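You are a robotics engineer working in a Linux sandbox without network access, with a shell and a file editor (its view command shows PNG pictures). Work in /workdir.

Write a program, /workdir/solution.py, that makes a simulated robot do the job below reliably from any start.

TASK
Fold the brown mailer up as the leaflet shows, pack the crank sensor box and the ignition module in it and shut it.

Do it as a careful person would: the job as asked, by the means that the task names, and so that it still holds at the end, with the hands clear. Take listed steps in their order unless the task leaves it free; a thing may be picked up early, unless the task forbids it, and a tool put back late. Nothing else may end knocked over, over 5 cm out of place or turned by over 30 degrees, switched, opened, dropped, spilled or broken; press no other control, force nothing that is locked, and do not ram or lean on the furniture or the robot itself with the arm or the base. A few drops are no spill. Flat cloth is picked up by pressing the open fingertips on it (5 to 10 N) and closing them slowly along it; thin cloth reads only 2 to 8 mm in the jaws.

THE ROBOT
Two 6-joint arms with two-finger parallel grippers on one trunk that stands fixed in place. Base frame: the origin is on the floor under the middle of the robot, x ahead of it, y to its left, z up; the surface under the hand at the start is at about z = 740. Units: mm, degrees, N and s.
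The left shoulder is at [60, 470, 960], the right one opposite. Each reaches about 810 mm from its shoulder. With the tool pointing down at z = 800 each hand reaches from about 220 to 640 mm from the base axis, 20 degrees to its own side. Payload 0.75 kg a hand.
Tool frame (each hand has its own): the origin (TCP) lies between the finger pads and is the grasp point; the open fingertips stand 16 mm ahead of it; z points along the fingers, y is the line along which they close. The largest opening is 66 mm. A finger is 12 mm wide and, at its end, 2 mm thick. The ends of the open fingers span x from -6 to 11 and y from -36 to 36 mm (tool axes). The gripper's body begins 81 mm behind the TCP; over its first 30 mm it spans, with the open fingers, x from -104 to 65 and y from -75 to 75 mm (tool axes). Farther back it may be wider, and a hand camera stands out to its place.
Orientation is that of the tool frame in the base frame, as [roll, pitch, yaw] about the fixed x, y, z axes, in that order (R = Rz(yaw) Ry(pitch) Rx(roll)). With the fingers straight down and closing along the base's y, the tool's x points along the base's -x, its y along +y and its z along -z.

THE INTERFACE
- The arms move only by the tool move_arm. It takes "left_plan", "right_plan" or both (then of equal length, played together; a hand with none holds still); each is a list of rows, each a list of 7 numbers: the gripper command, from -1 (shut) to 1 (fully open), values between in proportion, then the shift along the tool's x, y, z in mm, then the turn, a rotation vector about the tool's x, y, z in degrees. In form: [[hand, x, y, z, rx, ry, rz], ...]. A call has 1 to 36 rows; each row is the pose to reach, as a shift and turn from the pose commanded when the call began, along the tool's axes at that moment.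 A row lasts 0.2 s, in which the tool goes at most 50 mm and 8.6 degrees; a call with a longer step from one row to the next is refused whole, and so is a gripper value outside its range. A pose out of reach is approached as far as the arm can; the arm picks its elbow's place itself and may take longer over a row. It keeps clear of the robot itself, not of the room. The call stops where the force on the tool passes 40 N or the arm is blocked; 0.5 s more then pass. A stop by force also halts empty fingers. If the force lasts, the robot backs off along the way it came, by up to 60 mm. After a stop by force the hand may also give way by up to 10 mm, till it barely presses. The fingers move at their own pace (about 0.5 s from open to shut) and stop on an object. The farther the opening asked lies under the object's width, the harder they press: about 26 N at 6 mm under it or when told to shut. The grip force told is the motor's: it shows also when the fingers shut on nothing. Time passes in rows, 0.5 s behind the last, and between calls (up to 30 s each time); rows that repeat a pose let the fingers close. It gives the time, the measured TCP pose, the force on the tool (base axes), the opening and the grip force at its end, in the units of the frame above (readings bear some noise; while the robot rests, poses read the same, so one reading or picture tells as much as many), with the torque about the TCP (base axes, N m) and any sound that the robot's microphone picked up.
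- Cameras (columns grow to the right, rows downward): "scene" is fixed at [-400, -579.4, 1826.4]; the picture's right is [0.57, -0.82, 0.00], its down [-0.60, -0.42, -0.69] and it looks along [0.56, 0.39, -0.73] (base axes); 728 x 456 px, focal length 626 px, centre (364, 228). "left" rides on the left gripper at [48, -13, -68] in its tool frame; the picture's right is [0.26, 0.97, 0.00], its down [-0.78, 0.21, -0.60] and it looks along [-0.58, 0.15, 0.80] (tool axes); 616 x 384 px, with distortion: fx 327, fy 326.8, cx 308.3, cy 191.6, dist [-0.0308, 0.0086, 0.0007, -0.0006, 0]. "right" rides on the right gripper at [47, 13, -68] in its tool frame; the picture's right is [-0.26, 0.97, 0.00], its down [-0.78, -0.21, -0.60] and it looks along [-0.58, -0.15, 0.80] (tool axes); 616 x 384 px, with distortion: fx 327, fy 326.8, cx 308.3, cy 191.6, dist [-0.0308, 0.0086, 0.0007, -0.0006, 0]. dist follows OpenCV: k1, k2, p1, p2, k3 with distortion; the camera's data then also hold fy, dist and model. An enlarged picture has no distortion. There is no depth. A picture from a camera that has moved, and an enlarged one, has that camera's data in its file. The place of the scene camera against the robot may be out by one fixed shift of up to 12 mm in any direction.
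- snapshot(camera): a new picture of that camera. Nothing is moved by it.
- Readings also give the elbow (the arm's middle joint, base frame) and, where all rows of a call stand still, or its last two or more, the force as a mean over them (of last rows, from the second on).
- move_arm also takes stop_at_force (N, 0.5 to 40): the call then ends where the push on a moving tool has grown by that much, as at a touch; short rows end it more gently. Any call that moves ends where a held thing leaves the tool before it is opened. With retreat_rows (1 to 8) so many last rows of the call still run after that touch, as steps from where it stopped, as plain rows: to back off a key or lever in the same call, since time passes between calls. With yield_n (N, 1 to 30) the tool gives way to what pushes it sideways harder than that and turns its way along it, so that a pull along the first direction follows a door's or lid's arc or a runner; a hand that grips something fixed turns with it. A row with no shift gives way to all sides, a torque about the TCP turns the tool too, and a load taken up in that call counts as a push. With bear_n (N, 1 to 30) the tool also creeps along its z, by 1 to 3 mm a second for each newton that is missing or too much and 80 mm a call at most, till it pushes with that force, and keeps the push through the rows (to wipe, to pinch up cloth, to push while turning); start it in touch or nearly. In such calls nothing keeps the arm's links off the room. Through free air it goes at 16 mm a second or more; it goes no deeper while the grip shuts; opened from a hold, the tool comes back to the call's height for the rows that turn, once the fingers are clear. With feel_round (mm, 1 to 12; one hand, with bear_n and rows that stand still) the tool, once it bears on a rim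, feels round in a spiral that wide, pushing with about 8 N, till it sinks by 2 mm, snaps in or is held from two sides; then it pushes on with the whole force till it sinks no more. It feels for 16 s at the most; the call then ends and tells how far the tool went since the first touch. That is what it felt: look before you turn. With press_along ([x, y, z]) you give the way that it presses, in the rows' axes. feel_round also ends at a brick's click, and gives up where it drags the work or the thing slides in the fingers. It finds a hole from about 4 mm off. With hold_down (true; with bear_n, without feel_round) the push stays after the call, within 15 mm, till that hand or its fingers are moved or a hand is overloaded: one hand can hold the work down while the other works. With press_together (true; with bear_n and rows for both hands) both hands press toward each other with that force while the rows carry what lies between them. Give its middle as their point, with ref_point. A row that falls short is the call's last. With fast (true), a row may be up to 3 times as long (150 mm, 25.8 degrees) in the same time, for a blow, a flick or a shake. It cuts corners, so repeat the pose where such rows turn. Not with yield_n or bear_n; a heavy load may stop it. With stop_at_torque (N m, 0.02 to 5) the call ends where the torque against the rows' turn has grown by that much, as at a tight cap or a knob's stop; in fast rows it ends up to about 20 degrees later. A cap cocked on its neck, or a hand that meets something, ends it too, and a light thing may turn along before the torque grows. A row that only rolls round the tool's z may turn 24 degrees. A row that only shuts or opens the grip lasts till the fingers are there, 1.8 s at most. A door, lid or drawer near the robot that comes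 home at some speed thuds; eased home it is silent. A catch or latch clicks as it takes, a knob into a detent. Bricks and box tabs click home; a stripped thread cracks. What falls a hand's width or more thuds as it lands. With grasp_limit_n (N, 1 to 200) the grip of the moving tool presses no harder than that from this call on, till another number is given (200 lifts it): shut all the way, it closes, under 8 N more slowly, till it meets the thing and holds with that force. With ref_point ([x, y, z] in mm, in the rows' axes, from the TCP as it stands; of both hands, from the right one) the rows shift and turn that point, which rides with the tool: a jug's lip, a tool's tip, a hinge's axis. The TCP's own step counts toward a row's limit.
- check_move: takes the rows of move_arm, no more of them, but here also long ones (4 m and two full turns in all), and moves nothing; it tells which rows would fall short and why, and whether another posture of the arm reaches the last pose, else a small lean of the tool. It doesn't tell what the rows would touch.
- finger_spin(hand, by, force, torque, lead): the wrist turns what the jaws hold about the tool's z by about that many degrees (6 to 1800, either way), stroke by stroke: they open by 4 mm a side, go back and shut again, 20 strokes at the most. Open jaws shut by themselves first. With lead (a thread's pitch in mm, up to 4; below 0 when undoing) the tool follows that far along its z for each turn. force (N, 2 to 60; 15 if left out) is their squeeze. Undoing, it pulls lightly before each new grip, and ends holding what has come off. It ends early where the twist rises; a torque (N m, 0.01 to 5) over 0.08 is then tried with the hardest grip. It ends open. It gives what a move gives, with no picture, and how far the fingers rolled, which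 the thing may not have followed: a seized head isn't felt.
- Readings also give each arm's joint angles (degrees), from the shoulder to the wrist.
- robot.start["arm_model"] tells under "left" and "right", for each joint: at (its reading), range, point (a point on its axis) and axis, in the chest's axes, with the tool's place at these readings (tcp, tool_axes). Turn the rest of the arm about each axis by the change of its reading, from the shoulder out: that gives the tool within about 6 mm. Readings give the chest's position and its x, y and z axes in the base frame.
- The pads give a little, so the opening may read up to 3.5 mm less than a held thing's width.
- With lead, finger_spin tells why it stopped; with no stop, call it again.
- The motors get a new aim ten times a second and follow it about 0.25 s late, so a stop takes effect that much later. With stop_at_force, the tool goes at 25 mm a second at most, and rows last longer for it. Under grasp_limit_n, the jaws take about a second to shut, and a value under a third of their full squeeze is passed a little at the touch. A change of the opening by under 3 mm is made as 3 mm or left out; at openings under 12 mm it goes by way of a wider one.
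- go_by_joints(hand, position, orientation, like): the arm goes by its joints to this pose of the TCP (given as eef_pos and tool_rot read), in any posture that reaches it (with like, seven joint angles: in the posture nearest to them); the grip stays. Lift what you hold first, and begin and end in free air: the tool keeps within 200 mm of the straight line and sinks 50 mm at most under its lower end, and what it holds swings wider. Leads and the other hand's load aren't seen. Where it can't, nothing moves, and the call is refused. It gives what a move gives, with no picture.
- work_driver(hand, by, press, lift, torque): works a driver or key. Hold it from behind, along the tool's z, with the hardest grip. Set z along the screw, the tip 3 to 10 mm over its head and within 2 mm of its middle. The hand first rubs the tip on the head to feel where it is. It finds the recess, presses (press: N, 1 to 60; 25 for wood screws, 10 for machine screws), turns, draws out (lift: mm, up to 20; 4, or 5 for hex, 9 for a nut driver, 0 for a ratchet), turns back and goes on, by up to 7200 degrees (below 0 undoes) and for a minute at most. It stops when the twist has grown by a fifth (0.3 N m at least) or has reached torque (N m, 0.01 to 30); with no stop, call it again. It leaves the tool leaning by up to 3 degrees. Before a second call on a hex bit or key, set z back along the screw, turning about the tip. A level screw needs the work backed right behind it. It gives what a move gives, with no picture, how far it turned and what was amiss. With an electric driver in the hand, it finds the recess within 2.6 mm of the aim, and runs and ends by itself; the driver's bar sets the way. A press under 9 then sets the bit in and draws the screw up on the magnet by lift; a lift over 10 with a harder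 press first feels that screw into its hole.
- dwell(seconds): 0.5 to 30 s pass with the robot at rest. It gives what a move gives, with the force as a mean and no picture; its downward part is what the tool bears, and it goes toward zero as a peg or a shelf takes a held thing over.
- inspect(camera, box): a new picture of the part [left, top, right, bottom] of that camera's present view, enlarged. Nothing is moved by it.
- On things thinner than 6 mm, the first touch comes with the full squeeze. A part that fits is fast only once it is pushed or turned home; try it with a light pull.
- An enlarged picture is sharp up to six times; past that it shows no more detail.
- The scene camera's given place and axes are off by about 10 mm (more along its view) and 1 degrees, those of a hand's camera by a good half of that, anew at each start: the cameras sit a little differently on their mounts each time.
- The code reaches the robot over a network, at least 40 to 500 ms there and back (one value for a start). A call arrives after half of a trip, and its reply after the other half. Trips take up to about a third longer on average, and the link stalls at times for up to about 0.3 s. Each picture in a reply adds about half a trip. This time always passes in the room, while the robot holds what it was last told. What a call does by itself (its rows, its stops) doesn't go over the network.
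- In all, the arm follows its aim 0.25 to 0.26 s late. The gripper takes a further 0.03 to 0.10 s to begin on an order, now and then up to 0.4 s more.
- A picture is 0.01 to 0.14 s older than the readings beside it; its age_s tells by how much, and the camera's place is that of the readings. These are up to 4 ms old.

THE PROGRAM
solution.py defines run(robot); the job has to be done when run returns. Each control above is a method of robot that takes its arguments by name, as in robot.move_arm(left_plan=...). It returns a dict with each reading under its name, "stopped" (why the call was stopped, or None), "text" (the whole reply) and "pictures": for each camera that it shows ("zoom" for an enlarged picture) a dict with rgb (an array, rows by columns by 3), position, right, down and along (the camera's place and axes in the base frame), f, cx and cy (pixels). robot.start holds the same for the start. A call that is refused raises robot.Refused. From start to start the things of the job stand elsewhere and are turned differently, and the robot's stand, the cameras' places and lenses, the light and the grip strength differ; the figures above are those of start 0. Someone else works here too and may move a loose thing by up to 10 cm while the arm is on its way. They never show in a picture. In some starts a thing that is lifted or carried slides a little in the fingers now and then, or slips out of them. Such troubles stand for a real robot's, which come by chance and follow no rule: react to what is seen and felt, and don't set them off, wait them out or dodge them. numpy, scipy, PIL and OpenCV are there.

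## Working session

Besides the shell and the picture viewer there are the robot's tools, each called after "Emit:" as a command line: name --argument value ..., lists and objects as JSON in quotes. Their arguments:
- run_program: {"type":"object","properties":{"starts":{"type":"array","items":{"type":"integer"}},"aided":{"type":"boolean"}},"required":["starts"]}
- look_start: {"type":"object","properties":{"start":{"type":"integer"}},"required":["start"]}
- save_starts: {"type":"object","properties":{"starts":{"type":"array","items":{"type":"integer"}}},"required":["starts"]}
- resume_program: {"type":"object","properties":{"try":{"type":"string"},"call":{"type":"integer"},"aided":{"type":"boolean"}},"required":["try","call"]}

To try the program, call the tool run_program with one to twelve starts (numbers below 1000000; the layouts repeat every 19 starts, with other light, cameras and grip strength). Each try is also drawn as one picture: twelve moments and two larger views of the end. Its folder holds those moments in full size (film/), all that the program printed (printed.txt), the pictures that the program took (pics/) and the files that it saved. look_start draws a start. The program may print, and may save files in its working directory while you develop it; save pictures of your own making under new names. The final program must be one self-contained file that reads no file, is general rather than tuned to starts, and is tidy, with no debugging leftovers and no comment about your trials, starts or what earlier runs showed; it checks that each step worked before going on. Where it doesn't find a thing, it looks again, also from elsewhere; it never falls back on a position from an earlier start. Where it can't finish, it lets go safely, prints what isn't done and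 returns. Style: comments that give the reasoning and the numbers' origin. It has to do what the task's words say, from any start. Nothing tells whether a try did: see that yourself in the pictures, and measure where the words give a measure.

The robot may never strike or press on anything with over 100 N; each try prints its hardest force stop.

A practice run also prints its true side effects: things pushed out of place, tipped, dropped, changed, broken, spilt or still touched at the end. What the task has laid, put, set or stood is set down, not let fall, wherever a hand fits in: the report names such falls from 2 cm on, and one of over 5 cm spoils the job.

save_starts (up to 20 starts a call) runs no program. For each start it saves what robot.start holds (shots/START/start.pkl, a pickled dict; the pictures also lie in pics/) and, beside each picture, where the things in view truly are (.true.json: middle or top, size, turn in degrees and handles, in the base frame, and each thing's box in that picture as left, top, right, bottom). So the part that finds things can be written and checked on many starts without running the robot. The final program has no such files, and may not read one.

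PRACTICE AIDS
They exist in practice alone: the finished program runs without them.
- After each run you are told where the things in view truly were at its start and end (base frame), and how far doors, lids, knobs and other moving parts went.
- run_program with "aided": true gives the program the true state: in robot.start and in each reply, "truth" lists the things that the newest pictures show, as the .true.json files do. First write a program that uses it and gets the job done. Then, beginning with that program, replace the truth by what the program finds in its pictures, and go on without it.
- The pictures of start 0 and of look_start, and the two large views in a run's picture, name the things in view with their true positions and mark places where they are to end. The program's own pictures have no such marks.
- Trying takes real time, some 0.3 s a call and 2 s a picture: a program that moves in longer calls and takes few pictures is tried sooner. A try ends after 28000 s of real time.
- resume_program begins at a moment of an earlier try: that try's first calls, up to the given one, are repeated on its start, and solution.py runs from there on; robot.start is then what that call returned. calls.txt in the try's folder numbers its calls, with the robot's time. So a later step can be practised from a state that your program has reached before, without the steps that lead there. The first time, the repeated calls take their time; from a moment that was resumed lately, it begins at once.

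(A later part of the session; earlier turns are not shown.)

```bash
cd /workdir; cat dev/lib0.py dev/kin.py dev/ctl.py
```

```text
import numpy as np, pickle, cv2
from PIL import Image
from scipy.spatial.transform import Rotation as Rot
np.set_printoptions(precision=1,suppress=True,linewidth=200)
A=lambda *v: np.array(v,float)
unit=lambda v: np.asarray(v,float)/np.linalg.norm(v)
def rotv(v): return Rot.from_rotvec(v,degrees=True).as_matrix()
def logr(R): return Rot.from_matrix(R).as_rotvec(degrees=True)
def rpy(r): return Rot.from_euler('xyz',r,degrees=True).as_matrix()
def to_rpy(R): return Rot.from_matrix(R).as_euler('xyz',degrees=True)
def frame(z,y=None,x=None):
    z=unit(z)
    if y is not None:
        y=np.asarray(y,float); y=unit(y-z*(y@z)); x=np.cross(y,z)
    else:
        x=np.asarray(x,float); x=unit(x-z*(x@z)); y=np.cross(z,x)
    return np.column_stack([x,y,z])
DOWN=np.diag([-1.,1,-1])
class Rig:
    def __init__(s,robot):
        s.r=robot; s.last=robot.start; s.log=[]
        s.cmd={}; s.g={}
        for h in('left','right'):
            s.cmd[h]=s.read(h); s.g[h]=s.last[h+'_gripper_width']/33-1
    def read(s,h): return A(*s.last[h+'_eef_pos']),rpy(s.last[h+'_tool_rot'])
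    def force(s,h): return A(*s.last[h+'_ft_force'])
    def note(s,r):
        if 'left_eef_pos' in r: s.last=r
        return r
    def joints(s,h,p,R,like=None):
        kw={} if like is None else dict(like=like)
        s.note(s.r.go_by_joints(hand=h,position=list(map(float,p)),orientation=list(map(float,to_rpy(R))),**kw)); s.cmd[h]=(A(*p),R)
    def move(s,left=None,right=None,step=40,turn=8,hold=0,**kw):
        """each: list of (p,R,g) waypoints (None keeps), same count"""
        P={h:w for h,w in(('left',left),('right',right)) if w is not None}
        P={h:([w] if isinstance(w,tuple) else w) for h,w in P.items()}
        n=max(len(w) for w in P.values())
        cur={h:(*s.cmd[h],s.g[h]) for h in P}; rows={h:[] for h in P}
        for i in range(n):
            nx={}
            for h,w in P.items():
                t=w[min(i,len(w)-1)]; t=tuple(t)+(None,)*(3-len(t))
                nx[h]=tuple(c if v is None else (np.asarray(v,float) if j<2 else v) for j,(v,c) in enumerate(zip(t,cur[h])))
            k=max(max(1,int(np.ceil(np.linalg.norm(nx[h][0]-cur[h][0])/step)),int(np.ceil(np.linalg.norm(logr(cur[h][1].T@nx[h][1]))/turn))) for h in P)
            for h in P:
                a,b=cur[h],nx[h]; w=logr(a[1].T@b[1])
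                for j in range(1,k+1):
                    f=j/k; rows[h].append((a[0]+f*(b[0]-a[0]),a[1]@rotv(w*f),a[2]+f*(b[2]-a[2])))
            cur=nx
        for h in P: rows[h]+=[rows[h][-1]]*hold
        N=len(next(iter(rows.values())))
        for i in range(0,N,20 if N>36 else 36):
            args={}
            for h in P:
                p0,R0=s.cmd[h]; ch=rows[h][i:i+(20 if N>36 else 36)]
                args[h+'_plan']=[[float(np.clip(g,-1,1)),*map(float,R0.T@(p-p0)),*map(float,logr(R0.T@R))] for p,R,g in ch]
            r=s.note(s.r.move_arm(**args,**kw))
            for h in P:
                p,R,g=rows[h][i:i+(20 if N>36 else 36)][-1]; s.cmd[h]=(p,R); s.g[h]=g
            s.log.append(({h:s.cmd[h] for h in P},{k:v for k,v in r.items() if k not in('text','pictures')})); pickle.dump(s.log,open('moves.pkl','wb'))
            extra={k:v for k,v in r.items() if not any(t in k for t in('eef_pos','tool_rot','ft_','mean force','gripper_','joint angles','elbow','chest','time','text','truth','pictures','stopped','allow a turn','stops so far'))}
            if extra: print('   extra',extra)
            if any('out of reach' in k for k in extra): r['stopped']='short'
            if r['stopped']:
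                print('   STOP',r['stopped'])
                for h in P: s.cmd[h]=s.read(h)
                break
        return r
    def st(s,tag,hs=('left','right')):
        o=f"{tag:10s} t={s.last['time']:.0f}"
        for h in hs:
            p,R=s.read(h); o+=f" | {h[0].upper()} p={p} e={p-s.cmd[h][0]} r={logr(R@s.cmd[h][1].T)} F={s.force(h)} w={s.last[h+'_gripper_width']}"
        print(o)
    def truth(s,r=None):
        r=r or s.last
        return {t['name'].replace('brown mailer ',''):t for t in r.get('truth',[])}
    def angles(s,tag='',r=None):
        T=s.truth(r); o=''
        for n,t in sorted(T.items()):
            if 'now' in t and abs(t['now'])>0.5: o+=' '+''.join(w[0] for w in n.split()).upper()+f"={t['now']:.0f}"
        b=T.get('brown mailer')
        print(f'   [{tag}]',(b['centre'],b['yaw'],b['tilt']) if b else None,o)
    def snap(s,cam,name=None,box=None):
        r=s.r.snapshot(camera=cam) if box is None else s.r.inspect(camera=cam,box=[int(v) for v in box])
        p=r['pictures'][cam if box is None else 'zoom']
        if name:
            Image.fromarray(p['rgb']).save(name+'.png')
            pickle.dump(dict(pic=p,last={k:v for k,v in s.last.items() if k!='pictures'},truth=r.get('truth'),cmd=s.cmd),open(name+'.pkl','wb'))
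        s.lastpic=r
        return p
    def zoom(s,name,c,half):
        p=s.scene if hasattr(s,'scene') else s.r.start['pictures'].get('scene') or s.snap('scene')
        s.scene=p
        d=A(*c)-p['position']; z=d@p['along']; u=p['cx']+p['f']*(d@p['right'])/z; v=p['cy']+p['f']*(d@p['down'])/z; h=half*p['f']/z
        return s.snap('scene',name,[max(0,u-h*1.6),max(0,v-h),min(728,u+h*1.6),min(456,v+h)])
_log=open('log.txt','w')
def print(*a):
    _log.write(' '.join(map(str,a))+'\n'); _log.flush()
SIGN={'left':-1.,'right':1.}
QLO=A(-175,-104,2,-175,-105,-175); QHI=A(175,70,178,175,126,175)
def rx(a): c,s=np.cos(np.radians(a)),np.sin(np.radians(a)); return np.array([[1,0,0],[0,c,-s],[0,s,c]])
def ry(a): c,s=np.cos(np.radians(a)),np.sin(np.radians(a)); return np.array([[c,0,s],[0,1,0],[-s,0,c]])
def rz(a): c,s=np.cos(np.radians(a)),np.sin(np.radians(a)); return np.array([[c,-s,0],[s,c,0],[0,0,1]])
FLANGE=np.array([[0,0,1.],[0,1,0],[-1,0,0]])
def fk(h,q,full=False):
    s=SIGN[h]; p0=A(60,-470*s,960); R0=rz(s*q[0]); R1=R0@ry(q[1]); p1=p0+R1@A(60,0,300)
    R2=R1@ry(q[2]-90); p2=p1+R2@A(300,0,0); R3=R2@rx(s*q[3]); R4=R3@ry(q[4]); R5=R4@rx(s*q[5]); p=p2+R5@A(199.7,0,0)
    if full: return p,R5@FLANGE,[p0,p0,p1,p2,p2,p2],[s*A(0,0,1),R0[:,1],R0[:,1],s*R2[:,0],R3[:,1],s*R4[:,0]]
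    return p,R5@FLANGE
def ik(h,p,R,flip=False):
    s=SIGN[h]; w=p-199.7*R[:,2]-A(60,-470*s,960); yaw=np.degrees(np.arctan2(w[1],w[0])); r=np.hypot(w[0],w[1]); d=np.hypot(r,w[2]); L=np.hypot(60,300)
    if d>L+300-0.5: return None
    a=np.degrees(np.arccos((L*L+d*d-300**2)/(2*L*d))); b=np.degrees(np.arccos((L*L+300**2-d*d)/(600*L))); o=np.degrees(np.arctan2(60,300))
    q1=np.degrees(np.arctan2(r,w[2]))-a-o; q2=180-b+o
    M=(rz(yaw)@ry(q1+q2-90)).T@R@FLANGE.T
    q4=np.degrees(np.arccos(np.clip(M[0,0],-1,1))); q3=np.degrees(np.arctan2(M[1,0],-M[2,0])); q5=np.degrees(np.arctan2(M[0,1],M[0,2]))
    if flip: q4=-q4; q3=(q3+360)%360-180; q5=(q5+360)%360-180
    return A(s*yaw,q1,q2,s*q3,q4,s*q5)
def qof(r,h): return np.delete(np.array(r[h+'_joint angles'],float),2)
def jac(h,q):
    p,R,P,Z=fk(h,q,True); return np.array([np.r_[np.cross(z,p-o)*np.pi/180,z] for o,z in zip(P,Z)]).T
TIP=A(3.3,0,16)
SAG=A(0,.16,.16,1.0,.5,0); SOFT=A(.5,.2,.22,1.25,.6,2.0); PLAY=A(.26,.6,.4,.1,.1,.35)
def grav(h,q):
    p,R,P,Z=fk(h,q,True)
    ms=[(0.8,(P[1]+P[2])/2+A(0,0,30),2),(0.7,(P[2]+P[3])/2,3),(0.85,P[3]+R@A(-10,0,85),6)]
    return np.array([sum(np.cross(c-P[j],A(0,0,-9.81*m))@Z[j] for m,c,k in ms if j<k)/1000 for j in range(6)])
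def ik_near(h,p,R,q0):
    best=None
    for flip in(False,True):
        q=ik(h,p,R,flip)
        if q is None: return None
        if best is None or np.abs(q-q0).sum()<np.abs(best-q0).sum(): best=q
    return best
class Ctl(Rig):
    """poses are (tip, R, opening mm) in the work frame W (blank frame), true geometry"""
    def __init__(s,robot,dq,Wp,WR):
        Rig.__init__(s,robot); s.dq=dq; s.Wp=A(*Wp); s.WR=WR
        s.o={h:np.zeros(6) for h in SIGN}; s.bias={h:np.zeros(6) for h in SIGN}; s.des={}; s.qd={}; s.was={}; s.F={h:np.zeros(3) for h in SIGN}
        for h in SIGN: s.resync(h)
    def resync(s,h):
        s.qd[h]=s.q(h); s.des[h]=(*s.tip(h),s.last[h+'_gripper_width']); s.o[h]*=0; s.bias[h]*=0; s.F[h]=np.zeros(3); s.was[h]=(s.qd[h],0)
        s.cmd[h]=fk(h,s.qd[h]-SAG*grav(h,s.qd[h]))
    def q(s,h): return ik_near(h,*s.read(h),qof(s.last,h))
    def tip(s,h):
        p,R=fk(h,s.q(h)+s.dq[h]); return s.WR.T@(p+R@TIP-s.Wp),s.WR.T@R
    def motor(s,h,p,R,q0):
        q=ik_near(h,s.Wp+s.WR@(p-R@TIP),s.WR@R,q0)
        if q is None or np.any(q<QLO) or np.any(q>QHI): raise ValueError(f'out of reach {h} {p} {q}')
        return q-s.dq[h]
    def jump(s,h,p,R):
        q=s.motor(h,A(*p),R,A(50,10,90,0,60,0)); cp,cR=fk(h,q-SAG*grav(h,q))
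        s.joints(h,cp,cR,like=list(map(float,np.insert(q,2,0)))); s.o[h]=np.clip(q-SAG*grav(h,q)-s.q(h)+SAG*grav(h,q),-PLAY,PLAY); s.qd[h]=q; s.des[h]=(A(*p),R,s.des[h][2]); s.bias[h]*=0; s.was[h]=(q,0)
    def aimq(s,h):
        q=s.qd[h]; o=s.o[h]; d=0
        if s.F[h].any():
            p,R,P,Z=fk(h,q,True); t=p+R@TIP; d=SOFT*np.array([np.cross(t-c,s.WR@s.F[h])@z for c,z in zip(P,Z)])/1000
        q0,d0=s.was.get(h,(q,d)); s.was[h]=(q,d)
        s.o[h]=o=np.clip(o+4*(q-q0)+4*(d-d0)*np.exp(-np.abs(q-q0)/0.1),-PLAY,PLAY)
        return q-SAG*grav(h,q)+o+d+s.bias[h]
    def press(s,h,F,n=2):
        F0=s.F[h]; rows=[]
        for i in range(1,n+1): s.F[h]=F0+(A(*F)-F0)*i/n; rows.append((*fk(h,s.aimq(h)),s.g[h]))
        return s.move(**{h:rows},step=49,turn=8.5)
    def go(s,left=None,right=None,step=25,turn=6,hold=0,**kw):
        P={h:([w] if isinstance(w,tuple) else w) for h,w in(('left',left),('right',right)) if w is not None}
        rows={h:[] for h in P}
        for i in range(max(map(len,P.values()))):
            nx={}; FF={}
            for h,w in P.items():
                t=tuple(w[min(i,len(w)-1)]); t+=(None,)*(4-len(t)); FF[h]=(s.F[h],s.F[h] if t[3] is None else A(*t[3])); nx[h]=tuple(c if v is None else (np.asarray(v,float) if j<2 else v) for j,(v,c) in enumerate(zip(t,s.des[h])))
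            k=max(max(1,int(np.ceil(np.linalg.norm(nx[h][0]-s.des[h][0])/step)),int(np.ceil(np.linalg.norm(logr(s.des[h][1].T@nx[h][1]))/turn))) for h in P)
            for h in P:
                a,b=s.des[h],nx[h]; w=logr(a[1].T@b[1])
                for j in range(1,k+1):
                    f=j/k; s.F[h]=FF[h][0]*(1-f)+FF[h][1]*f; q=s.motor(h,a[0]+f*(b[0]-a[0]),a[1]@rotv(w*f),s.qd[h])
                    s.qd[h]=q
                    rows[h].append((*fk(h,s.aimq(h)),(a[2]+f*(b[2]-a[2]))/33-1))
                s.des[h]=b
        r=s.move(**rows,step=49,turn=8.5,hold=hold,**kw)
        if r['stopped']:
            for h in P: s.resync(h)
        return r
    def err(s,h): return s.tip(h)[0]-s.des[h][0]
    def settle(s,*hs,tol=1.0,n=3):
        for i in range(n):
            rows={}
            for h in hs:
                if np.linalg.norm(s.err(h))<tol: continue
                q=s.qd[h]; e=q-s.q(h); big=np.abs(e)>A(.05,.05,.07,.15,.15,.5)
                s.bias[h]+=np.where(big,0.8*e,0)*(np.sign(e)*s.o[h]>0.9*PLAY)
                s.o[h]=np.where(big,np.sign(e)*PLAY,s.o[h])
                rows[h]=(*fk(h,q-SAG*grav(h,q)+s.o[h]+s.bias[h]),s.g[h])
            if not rows: return
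            s.move(**rows,step=49,turn=8.5,hold=1)
    def st(s,tag,hs=('left','right')):
        o=f"{tag:9s} t={s.last['time']:.0f}"
        for h in hs: o+=f" | {h[0].upper()} {s.tip(h)[0]} e={s.err(h)} F={np.round(s.WR.T@s.force(h))} w={s.last[h+'_gripper_width']:.0f}"
        print(o,s.ang())
    def now(s,n,default=45): return s.truth().get(n,{'now':default})['now']
    def ang(s):
        T=s.truth(); o=''
        for n,t in sorted(T.items()):
            if 'now' in t and abs(t['now'])>0.5: o+=' '+''.join(w[0] for w in n.split()).upper()+f"={t['now']:.0f}"
        b=T.get('brown mailer')
        if b: o=f"B{np.round(s.WR.T@(A(*b['centre'])-s.Wp)).astype(int)}/{b['yaw']+90-to_rpy(s.WR)[2]:.0f}/{b['tilt']}"+o
        return o
    def see(s,name,c=(0,0,30),half=130): return s.zoom(name,s.Wp+s.WR@A(*c),half)
def aim(az,pitch,spin=0):
    """tool z heads to azimuth az, pitch below level; spin 0: jaws close sideways, camera underneath/near side"""
    return rz(az)@ry(pitch-90)@DOWN@rz(spin)
DQ12={'left':A(.24,.02,-.06,.02,-.78,1.83),'right':A(1.14,.15,-.03,-2.1,-1.17,-.88)}

UP=A(0,0,1); Z3=A(0,0,0)
def arc(c,out,r,a,off=0):
    """point r from hinge c on a panel raised by a; off: toward its outer (under) face"""
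    a=np.radians(a); d=out*np.cos(a)+UP*np.sin(a); n=out*np.sin(a)-UP*np.cos(a); return A(*c)+r*d+off*n,d
```

```bash
cd /workdir; cat dev/ops.py; cat dev/e19.py; cat dev/e20.py
```

```text
def fin(R,w,d): return R[:,1]*np.sign(R[:,1]@d)*(w/2+.3)
def short(G,*ns): return ' '.join(f"{''.join(w[0] for w in n.split()).upper()}={G.now(n,np.nan):.0f}" for n in ns)
def hold(G,h,p,R,w,F=25):
    p=A(*p,0); G.go(**{h:(p+UP*14,R,w)}); G.settle(h); G.go(**{h:(p+UP*5,)},step=5); G.press(h,(0,0,-F)); G.st('hold',(h,))
def unhold(G,h,z=100):
    G.press(h,(0,0,0),1); G.go(**{h:(G.des[h][0]+UP*z,)})
def edge_fold(G,h,names,c,out,r,R,top,push,w=66,push0=None):
    low=fin(R,w,out); c=A(*c)-low; along=np.cross(UP,out); push0=push0 or push
    def st(t):
        p=G.tip(h)[0]-c; F=G.WR.T@G.force(h); a=np.arctan2(p[2],p@out); print(f"  {t:6s} r={np.hypot(p@out,p[2]):.1f} a={np.degrees(a):.1f} {short(G,*names)} x={p@along:.1f} Fr={F@out*np.cos(a)+F[2]*np.sin(a):.1f} Fl={F@along:.1f}",G.ang().split('/')[0]); return np.hypot(p@out,p[2])
    G.go(**{h:(c+out*(r+9)+UP*25,R,w,Z3)}); G.go(**{h:(c+out*(r+9)+UP*8,)}); G.settle(h)
    G.go(**{h:[(c+out*(r+7)+UP*-1,),(None,None,None,-3*UP)]},step=3)
    G.go(**{h:[(c+out*(r-1)+UP*-1,),(None,None,None,-out*push0-4*UP)]},step=2); st('edge')
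    for seg in(np.r_[np.arange(0,22,1),np.arange(22,41,1.5)],np.arange(42,top+1,3)):
        W=[]
        for a in seg:
            p,d=arc(c,out,r-1.5,a,1); W.append((p,None,None,-d*np.interp(a,[2,7,25,60],[push0,push,push,push*.6])))
        G.go(**{h:W})
        if st(f'a{a}')<r-10: break
    G.go(**{h:(p+d*15,None,None,Z3)},step=5); st('free'); return G.now(names[-1])>8
def facept(c,out,r,a,R,w,L=13):
    """tip pose so that the outer finger's inner face holds a panel at angle a"""
    face=np.degrees(np.arcsin(-R[2,2]))-5
    e=arc(c,out,r,a,3)[0]-L*arc(c,out,r,max(a,face))[1]; e[2]=max(e[2],1)
    return (e-fin(R,w,out),R,w)
X=A(1,0,0); Y=A(0,1,0)
def about(c,M,p): return A(*c)+M@(A(*p)-A(*c))
def start12(robot):
    G=Ctl(Count(robot),DQ12,(349,-57.7,740),rz(3.05))
    G.jump('left',(30,500,250),aim(0,90,0)); G.jump('right',(30,-300,250),aim(0,90,0)); G.snap('scene'); return G
def retrack(G):
    """true base pose from the hinge pivots"""
    T=G.truth(); P={'front wall':(-54,0),'back wall':(54,0),'left outer wall':(0,93.3),'right outer wall':(0,-93.3)}
    ks=[k for k in P if k in T]; a=np.array([P[k] for k in ks]+[(0,0)]); b=np.array([T[k]['pivot'][:2] for k in ks]+[T['brown mailer']['centre'][:2]])
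    za=(a-a.mean(0))@[1,1j]; zb=(b-b.mean(0))@[1,1j]; yaw=np.degrees(np.angle((zb*za.conj()).sum())); WR=rz(yaw); Wp=A(*(b.mean(0)-WR[:2,:2]@a.mean(0)),740)
    print('  retrack',G.WR.T@(Wp-G.Wp),round(yaw-to_rpy(G.WR)[2],1))
    for h in SIGN:
        p,R,w=G.des[h]; G.des[h]=(WR.T@(G.Wp+G.WR@p-Wp),WR.T@G.WR@R,w); G.F[h]=WR.T@G.WR@G.F[h]
    G.Wp,G.WR=Wp,WR
def lift(G,h,name,c,out,r,R,push,T,segs,w=66,rate=1):
    low=fin(R,w,out); c=A(*c)-low; along=np.cross(UP,out); o=''
    def st():
        p=G.tip(h)[0]-c; F=G.WR.T@G.force(h); return f" [r{np.hypot(p@out,p[2]):.0f} a{np.degrees(np.arctan2(p[2]+1.5,p@out)):.1f} c{G.now(name):.1f} x{p@along:.0f} F{F@out:.0f},{F[2]:.0f}]",np.hypot(p@out,p[2])
    G.go(**{h:(c+out*(r+9)+UP*20,R,w,Z3)}); G.go(**{h:(c+out*(r+9)+UP*8,)}); G.settle(h)
    G.go(**{h:[(c+out*(r+5)+UP*-1,),(None,None,None,-2*UP),(c+out*(r-2)+UP*-1,),(None,None,None,-out*min(push,10)-2*UP)]},step=3); o+=st()[0]; a0=0
    for a1 in segs:
        W=[]
        for a in np.arange(a0+rate,a1+.01,rate):
            p,d=arc(c,out,r-2.5,a,1); W.append((p,None,None,-d*np.interp(a,[1,6],[min(push,10),push])+np.cross(along,d)*-T*min(1,a/10)))
        G.go(**{h:W}); a0=a1; t,rr=st(); o+=t
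        if rr<r-9: break
    G.go(**{h:(p+d*15,None,None,Z3)},step=8); print(name,'push',push,o,'rest',G.now(name),G.ang().split()[0]); return G.now(name)>4
I=np.interp
def lower(tip,R,w=66,d=-UP): return (A(*tip)-fin(R,w,d),R,w)
def drag(G,h,cx,cy,yaw,F=10):
    G.press(h,(0,0,-F),1); p,R=G.tip(h); M=G.WR.T@rz(yaw); goal=G.WR.T@(A(cx,cy,740)-G.Wp)+M@p; goalR=M@R; goal[2]=G.des[h][0][2]; ep=Z3; ea=0
    for i in range(4):
        G.go(**{h:(goal+ep,rz(ea)@goalR)},step=12,turn=3); p,R=G.tip(h); e=(goal-p)*A(1,1,0); a=logr(goalR@R.T)[2]; print('  drag',e,round(a,1),G.ang().split()[0])
        if np.linalg.norm(e)<3 and abs(a)<1: break
        ep=ep+e; ea+=a
    G.go(**{h:(A(p[0],p[1],goal[2]),rz(-a)@goalR)}); retrack(G)
FC=A(-54,0,1.5); BC=A(54,0,1.5)
def stage1(G):
    h='right'; R=aim(90,80,90)
    G.jump('left',(150,60,120),aim(-55,50,0)); G.jump('right',(181,-150,120),R)
    hold(G,'left',(175,30),aim(-55,50,0),66,28)
    if not lift(G,h,'right lid wing',(181,-82,1.5),-Y,53.5,R,18,4,(60,),rate=1.7): return
    G.go(right=[lower((181,-160,25),aim(90,60,90)),lower((181,-150,8),aim(90,32,90)),lower((181,-135,2),aim(90,30,90)),lower((181,-102,2),aim(90,30,90))],step=15)
    unhold(G,'left',40); Rh=aim(-90,90,90); G.go(left=[((60,40,50),aim(-70,70,40)),((-88,0,30),Rh)]); hold(G,'left',(-88,0),Rh,66,13)
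    def F(a,c): return lower(about(c,ry(-a),(181,I(a,[0,20],[-102,-92]),3)),aim(90,I(a,[0,15,40],[30,15,6]),90-.85*a),66,ry(-a)@-UP)
    G.go(right=[F(a,FC) for a in(2,5,10,20,30,40,50,60,69)],step=15); G.st('rise')
    G.go(right=[F(a,FC) for a in(55,45,35,27)],step=20); unhold(G,'left',60)
    G.go(right=[F(a,FC) for a in(20,10,5,0)],step=15); G.st('down',(h,)); retrack(G)
    Rh=aim(-90,43,0); G.go(left=((-32,80,60),Rh,30)); hold(G,'left',(-32,76),Rh,30,22)
    G.go(right=[F(a,BC) for a in(2,5,10,20,30,40,50,60,70,80,90,100)]+[(F(114,BC)[0],F(100,BC)[1])],step=15); G.wait(5); G.st('bw')
    G.go(right=[F(a,BC) for a in(100,90,80,70,60,50)],step=20); G.go(right=(G.des[h][0]-Y*70,)); G.st('bw rest',(h,))
    unhold(G,'left',60); retrack(G)
def shift(G,h,at,R,cx,cy,F=16):
    for i in range(3):
        d=G.WR.T@(A(cx,cy,740)-G.Wp)
        if np.linalg.norm(d)<8: break
        hold(G,h,at,R,66,F); G.go(**{h:(G.des[h][0]+d*1.15,)},step=10); G.press(h,(0,0,0),1); G.go(**{h:(G.tip(h)[0]+UP*30,)}); G.snap('scene'); retrack(G)
class Count:
    def __init__(s,r): s.r=r; s.n=0; s.start=r.start; s.Refused=r.Refused
    def __getattr__(s,k):
        def f(**kw): s.n+=1; return getattr(s.r,k)(**kw)
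        return f
KEEP='cmd g o bias des qd was F Wp WR'.split()
def _mark(G,name): pickle.dump(({k:getattr(G,k) for k in KEEP},G.r.n),open(f'state_{name}.pkl','wb')); print('MARK',name,G.r.n)
Ctl.mark=_mark
def resume(robot,run,name):
    G=Ctl(Count(robot),DQ12,(349,-57.7,740),rz(3.05)); S,G.r.n=pickle.load(open(f'/workdir/runs/{run}/state_{name}.pkl','rb')); G.__dict__.update(S)
    if type(robot).__name__=='Fake':
        for h in SIGN: robot.set(h,*G.cmd[h],G.qd[h])
        G.last=robot.rep()
    G.snap('scene'); G.wait(.5); return G
HAND={1:'left',-1:'right'}; SIDE={1:'left ',-1:'right '}
def _wait(G,t): G.note(G.r.dwell(seconds=t))
Ctl.wait=_wait
def hold_side(G,sd,F=28):
    R=aim(-90*sd,50,0); G.jump(HAND[sd],(0,sd*175,90),R); hold(G,HAND[sd],(0,sd*152),R,66,F)
def backwall(G):
    h='right'
    def P(a,y=None,r=None):
        R=aim(I(a,[50,100,130,145],[90,105,110,125]),I(a,[50,100,145],[12,25,60]),35)
        return (about(BC,ry(-a),(54+(r or I(a,[110,130],[118,54])),y or I(a,[95,115,125,142],[-90,-75,-50,0]),-1)),R,0)
    a=G.now('back wall')-10; G.jump(h,A(60,-200,130),P(a)[1]); G.go(right=[P(a,-170),P(a)])
    G.go(right=[P(b) for b in np.r_[np.linspace(a,110,8),np.linspace(114,142,9)]],step=15); G.st('bw2',(h,))
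    n=arc(Z3,X,0,150,1)[0]; G.go(right=[(*P(b),-n*F) for b,F in((145,7),(148,15),(150,23))]); G.wait(8); G.st('bw3',(h,))
    G.go(right=[(*P(b,y,54),Z3) for b,y in zip(np.linspace(140,90,8),np.linspace(-1,-70,8))]+[P(74,-75,60),P(68,-170,75)],step=15); G.st('bw rest',(h,))
def frontwall(G):
    h='right'
    def P(a): return arc(FC,-X,I(a,[50,100],[50,53]),a,I(a,[36,70,100],[11,6,2]))[0],aim(0,I(a,[40,90,148],[78,55,58]),0),50
    R=P(30)[1]; G.jump(h,(-110,-170,130),R); G.go(right=[((-122,0,110),R,50),((-122,0,20),)])
    G.go(right=[P(a) for a in np.linspace(36,140,14)],step=15); G.st('fw2',(h,))
    n=arc(Z3,-X,0,150,1)[0]; G.go(right=[(*P(b),-n*F) for b,F in((145,7),(150,14),(153,20))]); G.wait(8); G.st('fw3',(h,))
    G.go(right=[(*P(b),Z3) for b in np.linspace(140,75,9)]+[((-85,0,70),),((-85,-170,120),)],step=15); G.st('fw rest',(h,))
def ears(G,sd):
    h=HAND[sd]; R=aim(-90*sd,27,0); z=24; G.jump(h,(-60,sd*190,80),R)
    for sx in(-1,1):
        def P(e):
            d=A(-sx*np.sin(np.radians(e)),sd*np.cos(np.radians(e)),0); n=A(sx*np.cos(np.radians(e)),sd*np.sin(np.radians(e)),0)
            p=A(sx*54,sd*89.8,z)+34*d+n*I(e,[-20,0,30,60],[8,8,5,2.5]); w=min(48,abs(p[0]-sx*54)+I(e,[90,125,158],[14,11,3])) if e>90 else I(e,[0,70],[30,48])
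            return p-fin(R,w,-sx*X),R,w
        p=P(-30)[0]; G.go(**{h:[(A(p[0],sd*165,z),R,30)]}); G.settle(h); G.go(**{h:[(p,)]+[P(e) for e in np.arange(-15,91,15)]},step=10); G.st('ear90',(h,))
        G.go(**{h:[P(e) for e in(105,120,135,148,158)]},step=10); G.wait(3); G.st('ear',(h,))
        G.go(**{h:[P(e) for e in(140,120,100,85)]+[(P(80)[0]+Y*sd*70,)]},step=15); G.st('ear rest',(h,))

def place(G,cx,cy,yaw,pts={'left':(0,193),'right':(0,-193)},F=12):
    Rs={'left':aim(-90,90,0),'right':aim(90,90,0)}
    for h in SIGN: G.jump(h,(*pts[h],70),Rs[h])
    for k in range(3):
        d=G.WR.T@(A(cx,cy,740)-G.Wp); M=G.WR.T@rz(yaw); print('place',d,logr(M)[2].round(1))
        if np.linalg.norm(d)<6 and abs(logr(M)[2])<2: break
        G.go(**{h:(A(*pts[h],12),Rs[h],66) for h in SIGN}); G.settle(*SIGN,tol=2)
        G.go(**{h:[(A(*pts[h],3),),(None,None,None,-F*UP),(None,)] for h in SIGN},step=5)
        goal={h:(d+M@G.tip(h)[0])*A(1,1,0)+3*UP for h in SIGN}; lead={h:Z3 for h in SIGN}
        for i in range(4):
            G.go(**{h:(goal[h]+lead[h],M@Rs[h]) for h in SIGN},step=12,turn=3); e={h:(goal[h]-G.tip(h)[0])*A(1,1,0) for h in SIGN}; print('   ',e,G.ang().split()[0])
            if max(map(np.linalg.norm,e.values()))<3: break
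            for h in SIGN: lead[h]=lead[h]+e[h]
        G.go(**{h:[(goal[h]-e[h],),(None,None,None,Z3),(goal[h]-e[h]+UP*50,)] for h in SIGN}); G.snap('scene'); retrack(G)
def RS(sd,p,lean): return aim(-90*sd,p,-90*sd)@ry(-lean)
def stat(G,h,d,t): print(f'  {t} tip={G.tip(h)[0]+fin(G.tip(h)[1],G.last[h+"_gripper_width"],d)} F={np.round(G.WR.T@G.force(h))} w={G.last[h+"_gripper_width"]}',G.ang(),[v for k,v in G.last.items() if 'sound' in k or 'hear' in k] or '')
def side_lift(G,sd):
    h=HAND[sd]; out=sd*Y; R=RS(sd,80,0); c=A(0,sd*93.3,1.5); low=fin(R,66,out); st=lambda t: stat(G,h,out-UP,t)
    r=130; G.jump(h,c+out*(r+9)+UP*80-low,R); G.go(**{h:(c+out*(r+9)+UP*8-low,R,66)}); G.settle(h)
    G.go(**{h:[(c+out*(r+5)-UP-low,),(None,None,None,-2*UP),(c+out*(r-2)-UP-low,),(None,None,None,-out*10-2*UP)]},step=3); st('edge')
    def W(a):
        p,d=arc(c,out,r-I(a,[0,12,25,45,90],[2.5,4,9,16,30]),a,1); Ra=RS(sd,I(a,[25,60,90],[80,55,40]),0)
        return p-fin(Ra,66,out),Ra,66,-d*I(a,[0,5,25,55],[10,12,10,0])
    for seg in(np.arange(1,16,1),np.arange(17,41,2),np.arange(43,71,3),np.arange(73,98,4)): G.go(**{h:[W(a) for a in seg]}); st(f'a{seg[-1]}')
    G.wait(3); G.go(**{h:[W(a)[:3]+(Z3,) for a in(85,70,55,42)]+[(W(42)[0]+out*80,)]},step=15); st('rest')
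def side_roll(G,sd):
    h=HAND[sd]; out=sd*Y; st=lambda t: stat(G,h,out-UP,t)
    def V(p,w,y,z): R=RS(sd,p,I(p,[55,85],[0,20])); return A(0,sd*y,z)-fin(R,w,out-UP),R,w
    G.go(**{h:[V(24,66,260,40),V(24,40,230,20)]}); st('v0')
    for seg in([(24,40,160,20),(22,66,135,20),(22,66,115,28),(25,66,97,35)],[(40,66,97,35),(60,66,97,35)],[(75,60,97,35),(85,45,97,25)],[(90,25,97,20)],[(90,12,96,18)],[(90,3,95,18)]):
        r=G.go(**{h:[V(*v) for v in seg]},step=10,turn=4,hold=1); st(str(seg[-1]))
        if r['stopped']: return
    G.go(**{h:(None,None,30)},hold=2); G.go(**{h:(G.des[h][0]+UP*70,)}); st('done')
def hold_floor(G,sd):
    h=HAND[sd]; R=aim(0,80,180); p=A(-4,sd*34,3); G.jump(h,(-60,sd*190,130),R); G.go(**{h:[((-28,sd*34,110),R,20),(p-R[:,2]*60,)]}); hold(G,h,p[:2],R,20,22)
def leave_floor(G,sd):
    h=HAND[sd]; G.press(h,(0,0,0),1); G.go(**{h:[((-28,sd*34,110),),((-60,sd*190,130),)]})
def run(robot):
    G=start12(robot); stage1(G); place(G,410,0,3); G.mark('placed')
    hold_side(G,1); backwall(G); retrack(G); frontwall(G); retrack(G); G.mark('walls'); ears(G,-1); retrack(G); G.mark('ears')
    unhold(G,'left',60); hold_floor(G,1); side_lift(G,-1); leave_floor(G,1); hold_side(G,1); retrack(G); G.mark('liftR'); side_roll(G,-1); G.mark('rollR'); G.see('end',(0,0,80),200)
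def run(robot):
    G=resume(robot,'032_start12','placed')
    hold_side(G,1); backwall(G); retrack(G); frontwall(G); retrack(G); G.mark('walls'); ears(G,-1); retrack(G); G.mark('ears')
    unhold(G,'left',60); hold_floor(G,1); side_lift(G,-1); leave_floor(G,1); hold_side(G,1); retrack(G); G.mark('liftR'); side_roll(G,-1); G.mark('rollR'); G.see('end',(0,0,80),200)
```

```bash
cd /workdir; cat lg.sh mk.sh; cat dev/model.py dev/clear.py dev/env.py dev/dry.py; ls runs/034_start12 runs/034_start12/film; cat runs/034_start12/log.txt | cut -c1-260
```

```text
#!/bin/bash
cd /workdir; cd $(ls -d runs/* | tail -1); sed -n "/${1:-.}/,\$p" log.txt | sed 's/ L[BF]E=-[0-9]*//g; s/ [A-Z]*=-\?[12]\b//g; s/ RLW=[12][0-9]//; s/  */ /g' | cut -c1-${2:-190}
#!/bin/bash
cd /workdir; cat dev/lib0.py dev/kin.py dev/ctl.py dev/ops.py dev/$1.py > solution.py; python3 dev/dry.py solution.py ${2:-12} $3 2>&1 | grep -v "body at table" | tail -25
def _panels():
    P={'base':(None,None,None,[(-54,-93.3),(54,-93.3),(54,93.3),(-54,93.3)]),
       'front':('base',(-54,0),(-1,0),[(-54,-89.8),(-54,89.8),(-117,89.8),(-117,10),(-110,7),(-107,0),(-110,-7),(-117,-10),(-117,-89.8)]),
       'back':('base',(54,0),(1,0),[(54,-89.8),(117,-89.8),(117,89.8),(54,89.8)]),
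       'lid':('back',(117,0),(1,0),[(117,-82),(221.6,-82),(221.6,82),(117,82)]),
       'tuck':('lid',(221.6,0),(1,0),[(221.6,-77.5),(259,-77.5),(268,-75),(275,-68),(277.6,-59),(277.6,59),(275,68),(268,75),(259,77.5),(221.6,77.5)])}
    ear=[(57,89.8),(115.3,89.8),(114,115),(100,139),(61,139),(57,135)]
    for n,s in(('L',1),('R',-1)):
        m=lambda p,sx=1:[(sx*x,s*y) for x,y in p]
        P['fear'+n]=('front',(0,s*89.8),(0,s),m(ear,-1)); P['bear'+n]=('back',(0,s*89.8),(0,s),m(ear))
        P['wing'+n]=('lid',(0,s*82),(0,s),m([(120,82),(214,82),(197,135.5),(165,135.5),(147,123),(132,109),(124,97)]))
        P['outer'+n]=('base',(0,s*93.3),(0,s),m([(-55.4,93.3),(55.4,93.3),(55.4,156.3),(-55.4,156.3)]))
        P['top'+n]=('outer'+n,(0,s*156.3),(0,s),m([(-51.5,156.3),(51.5,156.3),(51.5,162.9),(-51.5,162.9)]))
        P['inner'+n]=('top'+n,(0,s*162.9),(0,s),m([(-51.5,162.9),(51.5,162.9),(48.7,223.3),(39,223.3),(36.5,226.5),(20,226.5),(17.5,223.3),(-17.5,223.3),(-20,226.5),(-36.5,226.5),(-39,223.3),(-48.7,223.3)]))
    return P
PANELS=_panels()
def placings(ang):
    """each panel's (R,t): flat point (x,y,height over the card's middle) -> blank frame"""
    T={}
    for n,(parent,hinge,out,_) in PANELS.items():
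        if parent is None: T[n]=(np.eye(3),A(0,0,1.5)); continue
        R,t=T[parent]; M=rotv(A(out[1],-out[0],0)*ang.get(n,0)); c=A(*hinge,0); T[n]=(R@M,t+R@(c-M@c))
    return T
exec(open('/workdir/dev/env.py').read()); exec(open('/workdir/dev/model.py').read())
from scipy.spatial import ConvexHull,cKDTree
from scipy.ndimage import distance_transform_edt as edt
def hull(P,step):
    P=np.array(P,float); H=ConvexHull(P); o=[]
    for s in H.simplices:
        a,b,c=P[s]; n=int(max(np.linalg.norm(b-a),np.linalg.norm(c-a),np.linalg.norm(c-b))/step)+1
        o+=[a+(b-a)*i/n+(c-a)*j/n for i in range(n+1) for j in range(n+1-i)]
    return np.unique(np.round(np.array(o)/(step/3))*(step/3),axis=0) if step>3 else np.array(o)
SEC=[(16,-1.6,8.3,0.3,1.6),(-10,-10,15,2.5,12),(-34,-19,21,4.6,23),(-52,-27,30,6,26),(-81,-17,23,5,24)]
sec=lambda s:[(x,y,s[0]) for x in s[1:3] for y in s[3:]]
FT=hull(sec(SEC[0])+sec(SEC[1]),2.5); FB=np.vstack([hull(sec(a)+sec(b),4) for a,b in zip(SEC[1:],SEC[2:])])
box=lambda xs,ys,zs:[(x,y,z) for x in xs for y in ys for z in zs]
BODY={'rail':hull(box((-18,22),(-75,75),(-81,-106)),7),'wrist':hull(box((-28,28),(-28,28),(-106,-230)),8),
 'block':hull([(x,y,z) for x,z in[(-95,-104),(-106,-131),(-63,-147),(-55,-118),(-20,-106),(-20,-130)] for y in(-22,22)],7),
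 'cam':hull([(x,y,z) for x,z in[(58,-62),(68,-80),(45,-72),(22,-100),(40,-100)] for y in(-24,24)],6)}
def parts(p,R,w):
    o=dict(BODY)
    for n,s in(('+',1),('-',-1)): o['tip'+n]=(FT+A(0,w/2,0))*A(1,s,1); o['fin'+n]=(FB+A(0,w/2,0))*A(1,s,1)
    return {k:(v-TIP)@R.T+p for k,v in o.items()}
SD={}
for n,P in PANELS.items():
    m=np.zeros((1200,1200),np.uint8); cv2.fillPoly(m,[np.int32(np.round((np.array(P[3])+(200,300))*2))],1); SD[n]=(edt(1-m)-edt(m))/2
def dist(P,n,T):
    R,t=T[n]; L=(P-t)@R; ij=np.clip(np.round((L[:,:2]+(200,300))*2).astype(int),0,1199); a=SD[n][ij[:,1],ij[:,0]]; b=np.abs(L[:,2])-1.5
    return (np.hypot(np.maximum(a,0),np.maximum(b,0))+np.minimum(np.maximum(a,b),0)).min()
def check(tag,ang,cx=390,lim=5,yaw=0,cy=0,tips=False,**hands):
    T=placings(ang); o=''; W={}
    for h,t in hands.items():
        p,R,w=t[:3]; W[h]=parts(A(*p),R,w); q=Q(h,p,R,(cx,cy,740),yaw)
        if q is None: o+=f' {h}:REACH'
        elif (q<QLO+3).any() or (q>QHI-3).any() or abs(q[4])<12: o+=f' {h}:q{np.round(q)}'
        for k,P in W[h].items():
            if P[:,2].min()<lim+3 and k[:3]!='tip': o+=f' {k}/table {P[:,2].min():.0f}'
            Pw=P@rz(yaw).T+A(cx,cy,0); s=np.maximum(Pw[:,0]-180,Pw[:,2]-93).min()
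            if s<14: o+=f' {k}/stand {s:.0f}'
            for n in PANELS:
                d=dist(P,n,T)
                if d<(lim if k[:3]!='tip' else 2 if tips else -9): o+=f' {h[0]}.{k}/{n} {d:.0f}'
    if len(W)==2:
        a,b=W.values(); tb=cKDTree(np.vstack(list(b.values()))); d,k=min((tb.query(P)[0].min(),k) for k,P in a.items())
        if d<30: o+=f' HANDS {k} {d:.0f}'
    print(tag,o)
import os; _d=os.getcwd(); os.chdir('/tmp')
for _f in('lib0','kin','ctl','ops'): exec(open(f'/workdir/dev/{_f}.py').read().split('_log=')[0])
os.chdir(_d)
def Q(h,p,R,Wp=(349,-57.7,740),yaw=3.): 
    WR=rz(yaw); q=ik(h,A(*Wp)+WR@(A(*p)-R@TIP),WR@R); return q
import sys,pickle,numpy as np,os,json
src=open(sys.argv[1]).read(); g={}; exec(compile(src,sys.argv[1],'exec'),g); globals().update({k:v for k,v in g.items() if not k.startswith('__') and k!='print'})
start=int(sys.argv[2]) if len(sys.argv)>2 else 12
def hand_pts(w):
    P=[]
    for sg in(-1,1):
        for z,x0,x1,yi,yo in[(16,-1.6,8.3,0.3,1.6),(-10,-10,15,2.5,12),(-34,-19,21,4.6,23),(-52,-27,30,6,26),(-81,-17,23,5,24)]:
            P+=[(x,sg*(w/2+y),z) for x in(x0,x1) for y in(yi,yo)]
    P+=[(x,y,z) for x in(-18,22) for y in np.linspace(-75,75,7) for z in(-81,-106)]
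    P+=[(x,y,z) for x in(-25,25) for y in(-22,22) for z in(-130,-165,-200,-225)]
    P+=[(x,y,z) for x,z in[(-95,-104),(-106,-131),(-63,-147),(-55,-118)] for y in(-22,0,22)]
    P+=[(x,y,z) for x,z in[(58,-62),(68,-80),(45,-72)] for y in(-24,0,24)]
    return np.array(P,float)
class Fake:
    class Refused(Exception): pass
    def __init__(s):
        s.start=pickle.load(open(f'/workdir/shots/{start}/start.pkl','rb')); s.t=0; s.n=0; s.seen=set()
        s.q={h:qof(s.start,h) for h in SIGN}; s.c={h:s.q[h]-SAG*grav(h,s.q[h]) for h in SIGN}; s.w={h:66. for h in SIGN}
        s.start['truth']=s.truth=json.load(open(f'/workdir/shots/{start}/pics/000_scene.true.json'))['things']
    def rep(s):
        r=dict(stopped=None,text='',time=s.t,pictures={},truth=s.truth)
        for h in SIGN:
            p,R=fk(h,s.q[h]); r.update({h+'_eef_pos':list(p),h+'_tool_rot':list(to_rpy(R)),h+'_joint angles':list(np.insert(s.q[h],2,0)),h+'_ft_force':[0,0,0],h+'_gripper_width':s.w[h],h+'_gripper_force':0})
        return r
    def warn(s,k,m):
        if (k,s.n) not in s.seen: s.seen.add((k,s.n)); print(f'!! call {s.n}:',k,m)
    def set(s,h,p,R,like=None):
        c=ik_near(h,p,R,s.c[h] if like is None else like)
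        if c is None: s.warn(h+' reach',p); return
        if like is None and np.abs(c-s.c[h]).max()>25: s.warn(h+' joint jump',(s.c[h],c))
        s.c[h]=c; t=c+SAG*grav(h,c); s.q[h]=np.clip(s.q[h],t-PLAY,t+PLAY)
    def check(s):
        W={}
        for h in SIGN:
            p,R=fk(h,s.q[h]+DQ12[h]); P=W[h]=hand_pts(s.w[h])@R.T+p; P[:,2]+=max(0,740-P[[0,1,2,3,20,21,22,23],2].min())
            if P[40:,2].min()<744: s.warn(h+' body low',P[40:,2].min())
            if ((P[:,0]<188)&(P[:,2]<840)).any(): s.warn(h+' stand',P[(P[:,0]<188)&(P[:,2]<840)][0])
        d=np.linalg.norm(W['left'][:,None]-W['right'][None],axis=2)
        if d.min()<22: s.warn('hands near',(d.min().round(),np.unravel_index(d.argmin(),d.shape)))
    def move_arm(s,left_plan=None,right_plan=None,**kw):
        s.n+=1; P={h:w for h,w in(('left',left_plan),('right',right_plan)) if w}; c0={h:fk(h,s.c[h]) for h in P}
        N=len(next(iter(P.values()))); assert N<=36
        for i in range(N):
            for h in P:
                r=np.array(P[h][i]); s.set(h,c0[h][0]+c0[h][1]@r[1:4],c0[h][1]@rotv(r[4:])); s.w[h]=(r[0]+1)*33
            s.check()
        s.t+=0.2*N+0.8; return s.rep()
    def go_by_joints(s,hand,position,orientation,like=None):
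        s.n+=1; s.set(hand,A(*position),rpy(orientation),np.delete(np.array(like),2) if like else s.c[hand]); s.t+=2; s.check(); return s.rep()
    def dwell(s,seconds): s.n+=1; s.t+=seconds; return s.rep()
    def snapshot(s,camera): s.n+=1; return dict(pictures={camera:s.start['pictures'][camera]},truth=s.truth)
    def inspect(s,camera,box): s.n+=1; return dict(pictures={'zoom':s.start['pictures'][camera]},truth=s.truth)
os.makedirs('/tmp/dry',exist_ok=True); os.chdir('/tmp/dry')
g['_log']=open('log.txt','w')
def _rt(G):
    pass
def _drag(G,h,cx,cy,yaw):
    p,R,w=G.des[h]; G.Wp=A(cx,cy,740); G.WR=rz(yaw); G.go(**{h:(p,R)},step=500)
    for k in SIGN: G.resync(k)
g['SOFT']=SOFT*0
_now=g['Ctl'].now
def _shift(G,h,at,R,cx,cy,F=16):
    G.Wp=A(cx,cy,740); G.WR=rz(0)
    for k in SIGN: G.resync(k)
g['retrack']=_rt; g['drag']=_drag; g['shift']=_shift; g['place']=lambda G,cx,cy,yaw,**k:_shift(G,0,0,0,cx,cy); g['Ctl'].now=lambda s,n,default=45: {'back wall':48,'front wall':24}.get(n,20)
f=Fake(); g['run'](f); print('dry ok',f.n,'calls',round(f.t),'s')
runs/034_start12:
calls.txt
end.pkl
end.png
film
film.png
log.txt
moves.pkl
pics
printed.txt
solution.py
state_ears.pkl
state_liftR.pkl
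state_rollR.pkl
state_walls.pkl

runs/034_start12/film:
00_109s.png
01_109s.png
02_115s.png
03_137s.png
04_152s.png
05_161s.png
06_181s.png
07_191s.png
08_214s.png
09_240s.png
10_255s.png
11_271s.png
hold      t=116 | L [  1.7 150.3   6.2] e=[ 1.7 -1.7  1.2] F=[ 2. -6. 22.] w=66 B[ 0 -2  2]/-0/0 BW=51
bw2       t=127 | R [23.2 -6.9 43.1] e=[10.2 -6.9  6.4] F=[-4. -6.  3.] w=0 B[-1 -2  1]/-0/0 BW=131 FW=25 L=1 TF=-1
bw3       t=137 | R [ 6.3 -6.7 20.8] e=[-2.2 -6.7 -9.9] F=[11.  2. 13.] w=0 B[-1 -2  1]/-0/0 BW=161 FW=25 LBE=-74 L=1 RBE=-74
bw rest   t=142 | R [  85.  -169.4   68.1] e=[ 0.5  0.6 -2. ] F=[ 4.  1. -4.] w=0 B[-1 -2  2]/-0/0 BW=95 FW=25 LBE=-36 RBE=-35
  retrack [-1.1 -1.2  0. ] -0.6
fw2       t=151 | R [-24.2   6.5  37.8] e=[-9.5  6.5  0.7] F=[-5. -3.  2.] w=50 B[1 1 2]/0/0 BW=94 FW=132 LBE=-36 L=1 RBE=-35
fw3       t=161 | R [-14.7   7.2  26.7] e=[-7.   7.2 -0.7] F=[-9.  3. 13.] w=49 B[1 1 1]/0/0 BW=94 FW=149 LBE=-36 LFE=-28 L=1 RBE=-35 RFE=-28
fw rest   t=166 | R [ -84.2 -170.5  119.7] e=[ 0.8 -0.5 -0.3] F=[ 2.  2. -1.] w=50 B[1 1 2]/0/0 BW=94 FW=88 LBE=-36 LFE=-13 RFE=-13
  retrack [1.4 0.5 0. ] 0.4
MARK walls 82
ear90     t=176 | R [ -34.4 -110.6   23.1] e=[  9.9 -18.3  -0.9] F=[ -8. -18.   8.] w=47 B[16  5  4]/5/2 FW=105 LBE=-36 LFE=-13 LOW=2 RBE=-35 RFE=30 RIW=1 ROW=-7 RWT=5
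ear       t=181 | R [-49.  -59.   25.2] e=[-0.8  0.2  1.2] F=[-3. -1.  1.] w=18 B[22 10  2]/6/0 FW=93 LBE=-36 LFE=-13 RBE=-35 RFE=14 RIW=1 RWT=1
ear rest  t=184 | R [ -44.4 -169.8   24.5] e=[ 0.8 -1.6  0.5] F=[ 2.  1. -3.] w=47 B[23  9  2]/6/0 BW=93 FW=88 LBE=-36 LFE=-13 RFE=14 RIW=1 RWT=1
ear90     t=191 | R [ 43.4 -91.8  22.3] e=[-0.9  0.5 -1.7] F=[-1. -2.  1.] w=48 B[23  9  2]/6/0 BW=93 LBE=-36 LFE=-13 RBE=-35 RFE=14 RIW=1 RWT=1
ear       t=196 | R [ 48.4 -59.1  23.7] e=[ 0.1  0.1 -0.3] F=[-4. -0.  1.] w=18 B[23  9  2]/6/0 BW=93 FW=88 LBE=-36 LFE=-13 RBE=-35 RFE=14 RIW=1 RWT=1
ear rest  t=198 | R [  45.4 -168.2   20.7] e=[ 0.1 -0.1 -3.3] F=[ 3.  1. -3.] w=47 B[23  9  2]/6/0 BW=93 LBE=-36 LFE=-13 RBE=-35 RFE=14 RIW=1 RWT=1
  retrack [22.2  9.2  0. ] 5.8
MARK ears 97
hold      t=211 | L [-3.5 33.5  3.3] e=[ 0.5 -0.5 -1.7] F=[ 4. -2. 20.] w=20 B[-1 -1  1]/0/0 BW=93 FW=88 LBE=-36 LFE=-13 L=1 RBE=-35 RFE=14 RIW=1 RWT=1
  edge tip=[  -1.6 -222.6    0.4] F=[ -4. -11.  -1.] w=66.0 B[-1 -1  1]/0/0 BW=93 FW=88 LBE=-36 LFE=-13 L=1 RBE=-35 RFE=14 RIW=1 RWT=1 
  a15 tip=[  -1.4 -215.3   29.2] F=[-1. -8. -0.] w=66.0 B[-1  0  1]/0/0 BW=93 FW=88 LBE=-36 LFE=-13 L=1 RBE=-35 RFE=14 RIW=15 RWT=15 
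  a39 tip=[  -6.2 -179.4   64.8] F=[ 3.  1. -2.] w=66.0 B[-1  0  1]/0/0 BW=93 FW=66 LBE=-36 LFE=-13 L=1 RBE=-35 RFE=16 RIW=26 ROW=9 RWT=35 
  a70 tip=[   0.1 -131.3   99.9] F=[-0. -1.  2.] w=66.0 B[-1  0  1]/0/0 BW=93 FW=70 LBE=-36 LFE=-13 L=1 RBE=-35 RFE=13 TF=-1 
  a97 tip=[  0.9 -83.3 100.1] F=[-5. -1.  1.] w=66.0 B[-1  0  1]/0/0 BW=93 FW=70 LBE=-36 LFE=-13 L=1 RBE=-35 RFE=13 TF=-1 
  rest tip=[   0.5 -259.6   74.8] F=[ 4.  2. -2.] w=66.0 B[-1  0  1]/0/0 BW=93 FW=70 LBE=-36 LFE=-13 L=1 RFE=13 RIW=8 RWT=15 
hold      t=252 | L [  1.6 150.8   6.6] e=[ 1.6 -1.2  1.6] F=[ 3. -5. 24.] w=66 B[-1 -2  2]/0/0 BW=93 LBE=-36 LFE=-13 RBE=-35 RFE=13 RIW=8 RWT=15
  retrack [-0.6 -2.4  0. ] -0.0
MARK liftR 127
  v0 tip=[  -0.8 -228.8   19.5] F=[-3. -0.  2.] w=39.8 B[0 0 2]/0/0 BW=93 LBE=-36 LFE=-13 RBE=-35 RFE=13 RIW=8 RWT=15 
  (25, 66, 97, 35) tip=[  11.2 -130.    23.7] F=[ -5. -15.  -1.] w=66.0 B[ 8  5 12]/3/5 BW=92 LBE=-36 LFE=-11 LOW=4 LWT=2 RBE=-35 RFE=13 RIW=14 ROW=6 RWT=16 
  (60, 66, 97, 35) tip=[  15.3 -137.3   24. ] F=[ -6. -17.   0.] w=66.0 B[10  6 16]/3/7 BW=92 LBE=-36 LFE=-11 LOW=4 LWT=3 RBE=-35 RFE=14 RIW=20 ROW=6 RWT=44 
  (85, 45, 97, 25) tip=[  26.6 -147.9   22.8] F=[  3. -14.   4.] w=46.8 B[ 8  5 12]/3/4 BW=92 LBE=-36 LFE=-10 LOW=2 LWT=3 RBE=-35 RFE=16 RIW=13 ROW=9 RWT=70 
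  (90, 25, 97, 20) tip=[  25.4 -143.4   21.9] F=[ -1. -17.   7.] w=27.4 B[8 5 2]/3/0 BW=92 LBE=-36 LFE=-7 RBE=-35 RFE=39 RIW=4 ROW=29 RWT=60 
  (90, 12, 96, 18) tip=[  26.3 -139.4   28.1] F=[  7. -10.   9.] w=19.6 B[8 5 2]/3/0 BW=92 LBE=-36 LFE=-6 RBE=-35 RFE=43 RIW=-3 ROW=35 RWT=58 
  (90, 3, 95, 18) tip=[  26.1 -138.7   29.1] F=[ 6. -9. 10.] w=18.4 B[8 5 2]/3/0 BW=92 LBE=-36 LFE=-6 RBE=-35 RFE=44 RIW=-4 ROW=35 RWT=57 
  done tip=[   7.7 -123.4   84.8] F=[ 2. -3. -1.] w=30.8 B[ 7  6 27]/2/11 BW=92 LBE=-36 LFE=-6 LOW=4 LWT=7 RBE=-35 RFE=53 RIW=5 ROW=41 RWT=35 
MARK rollR 136
```

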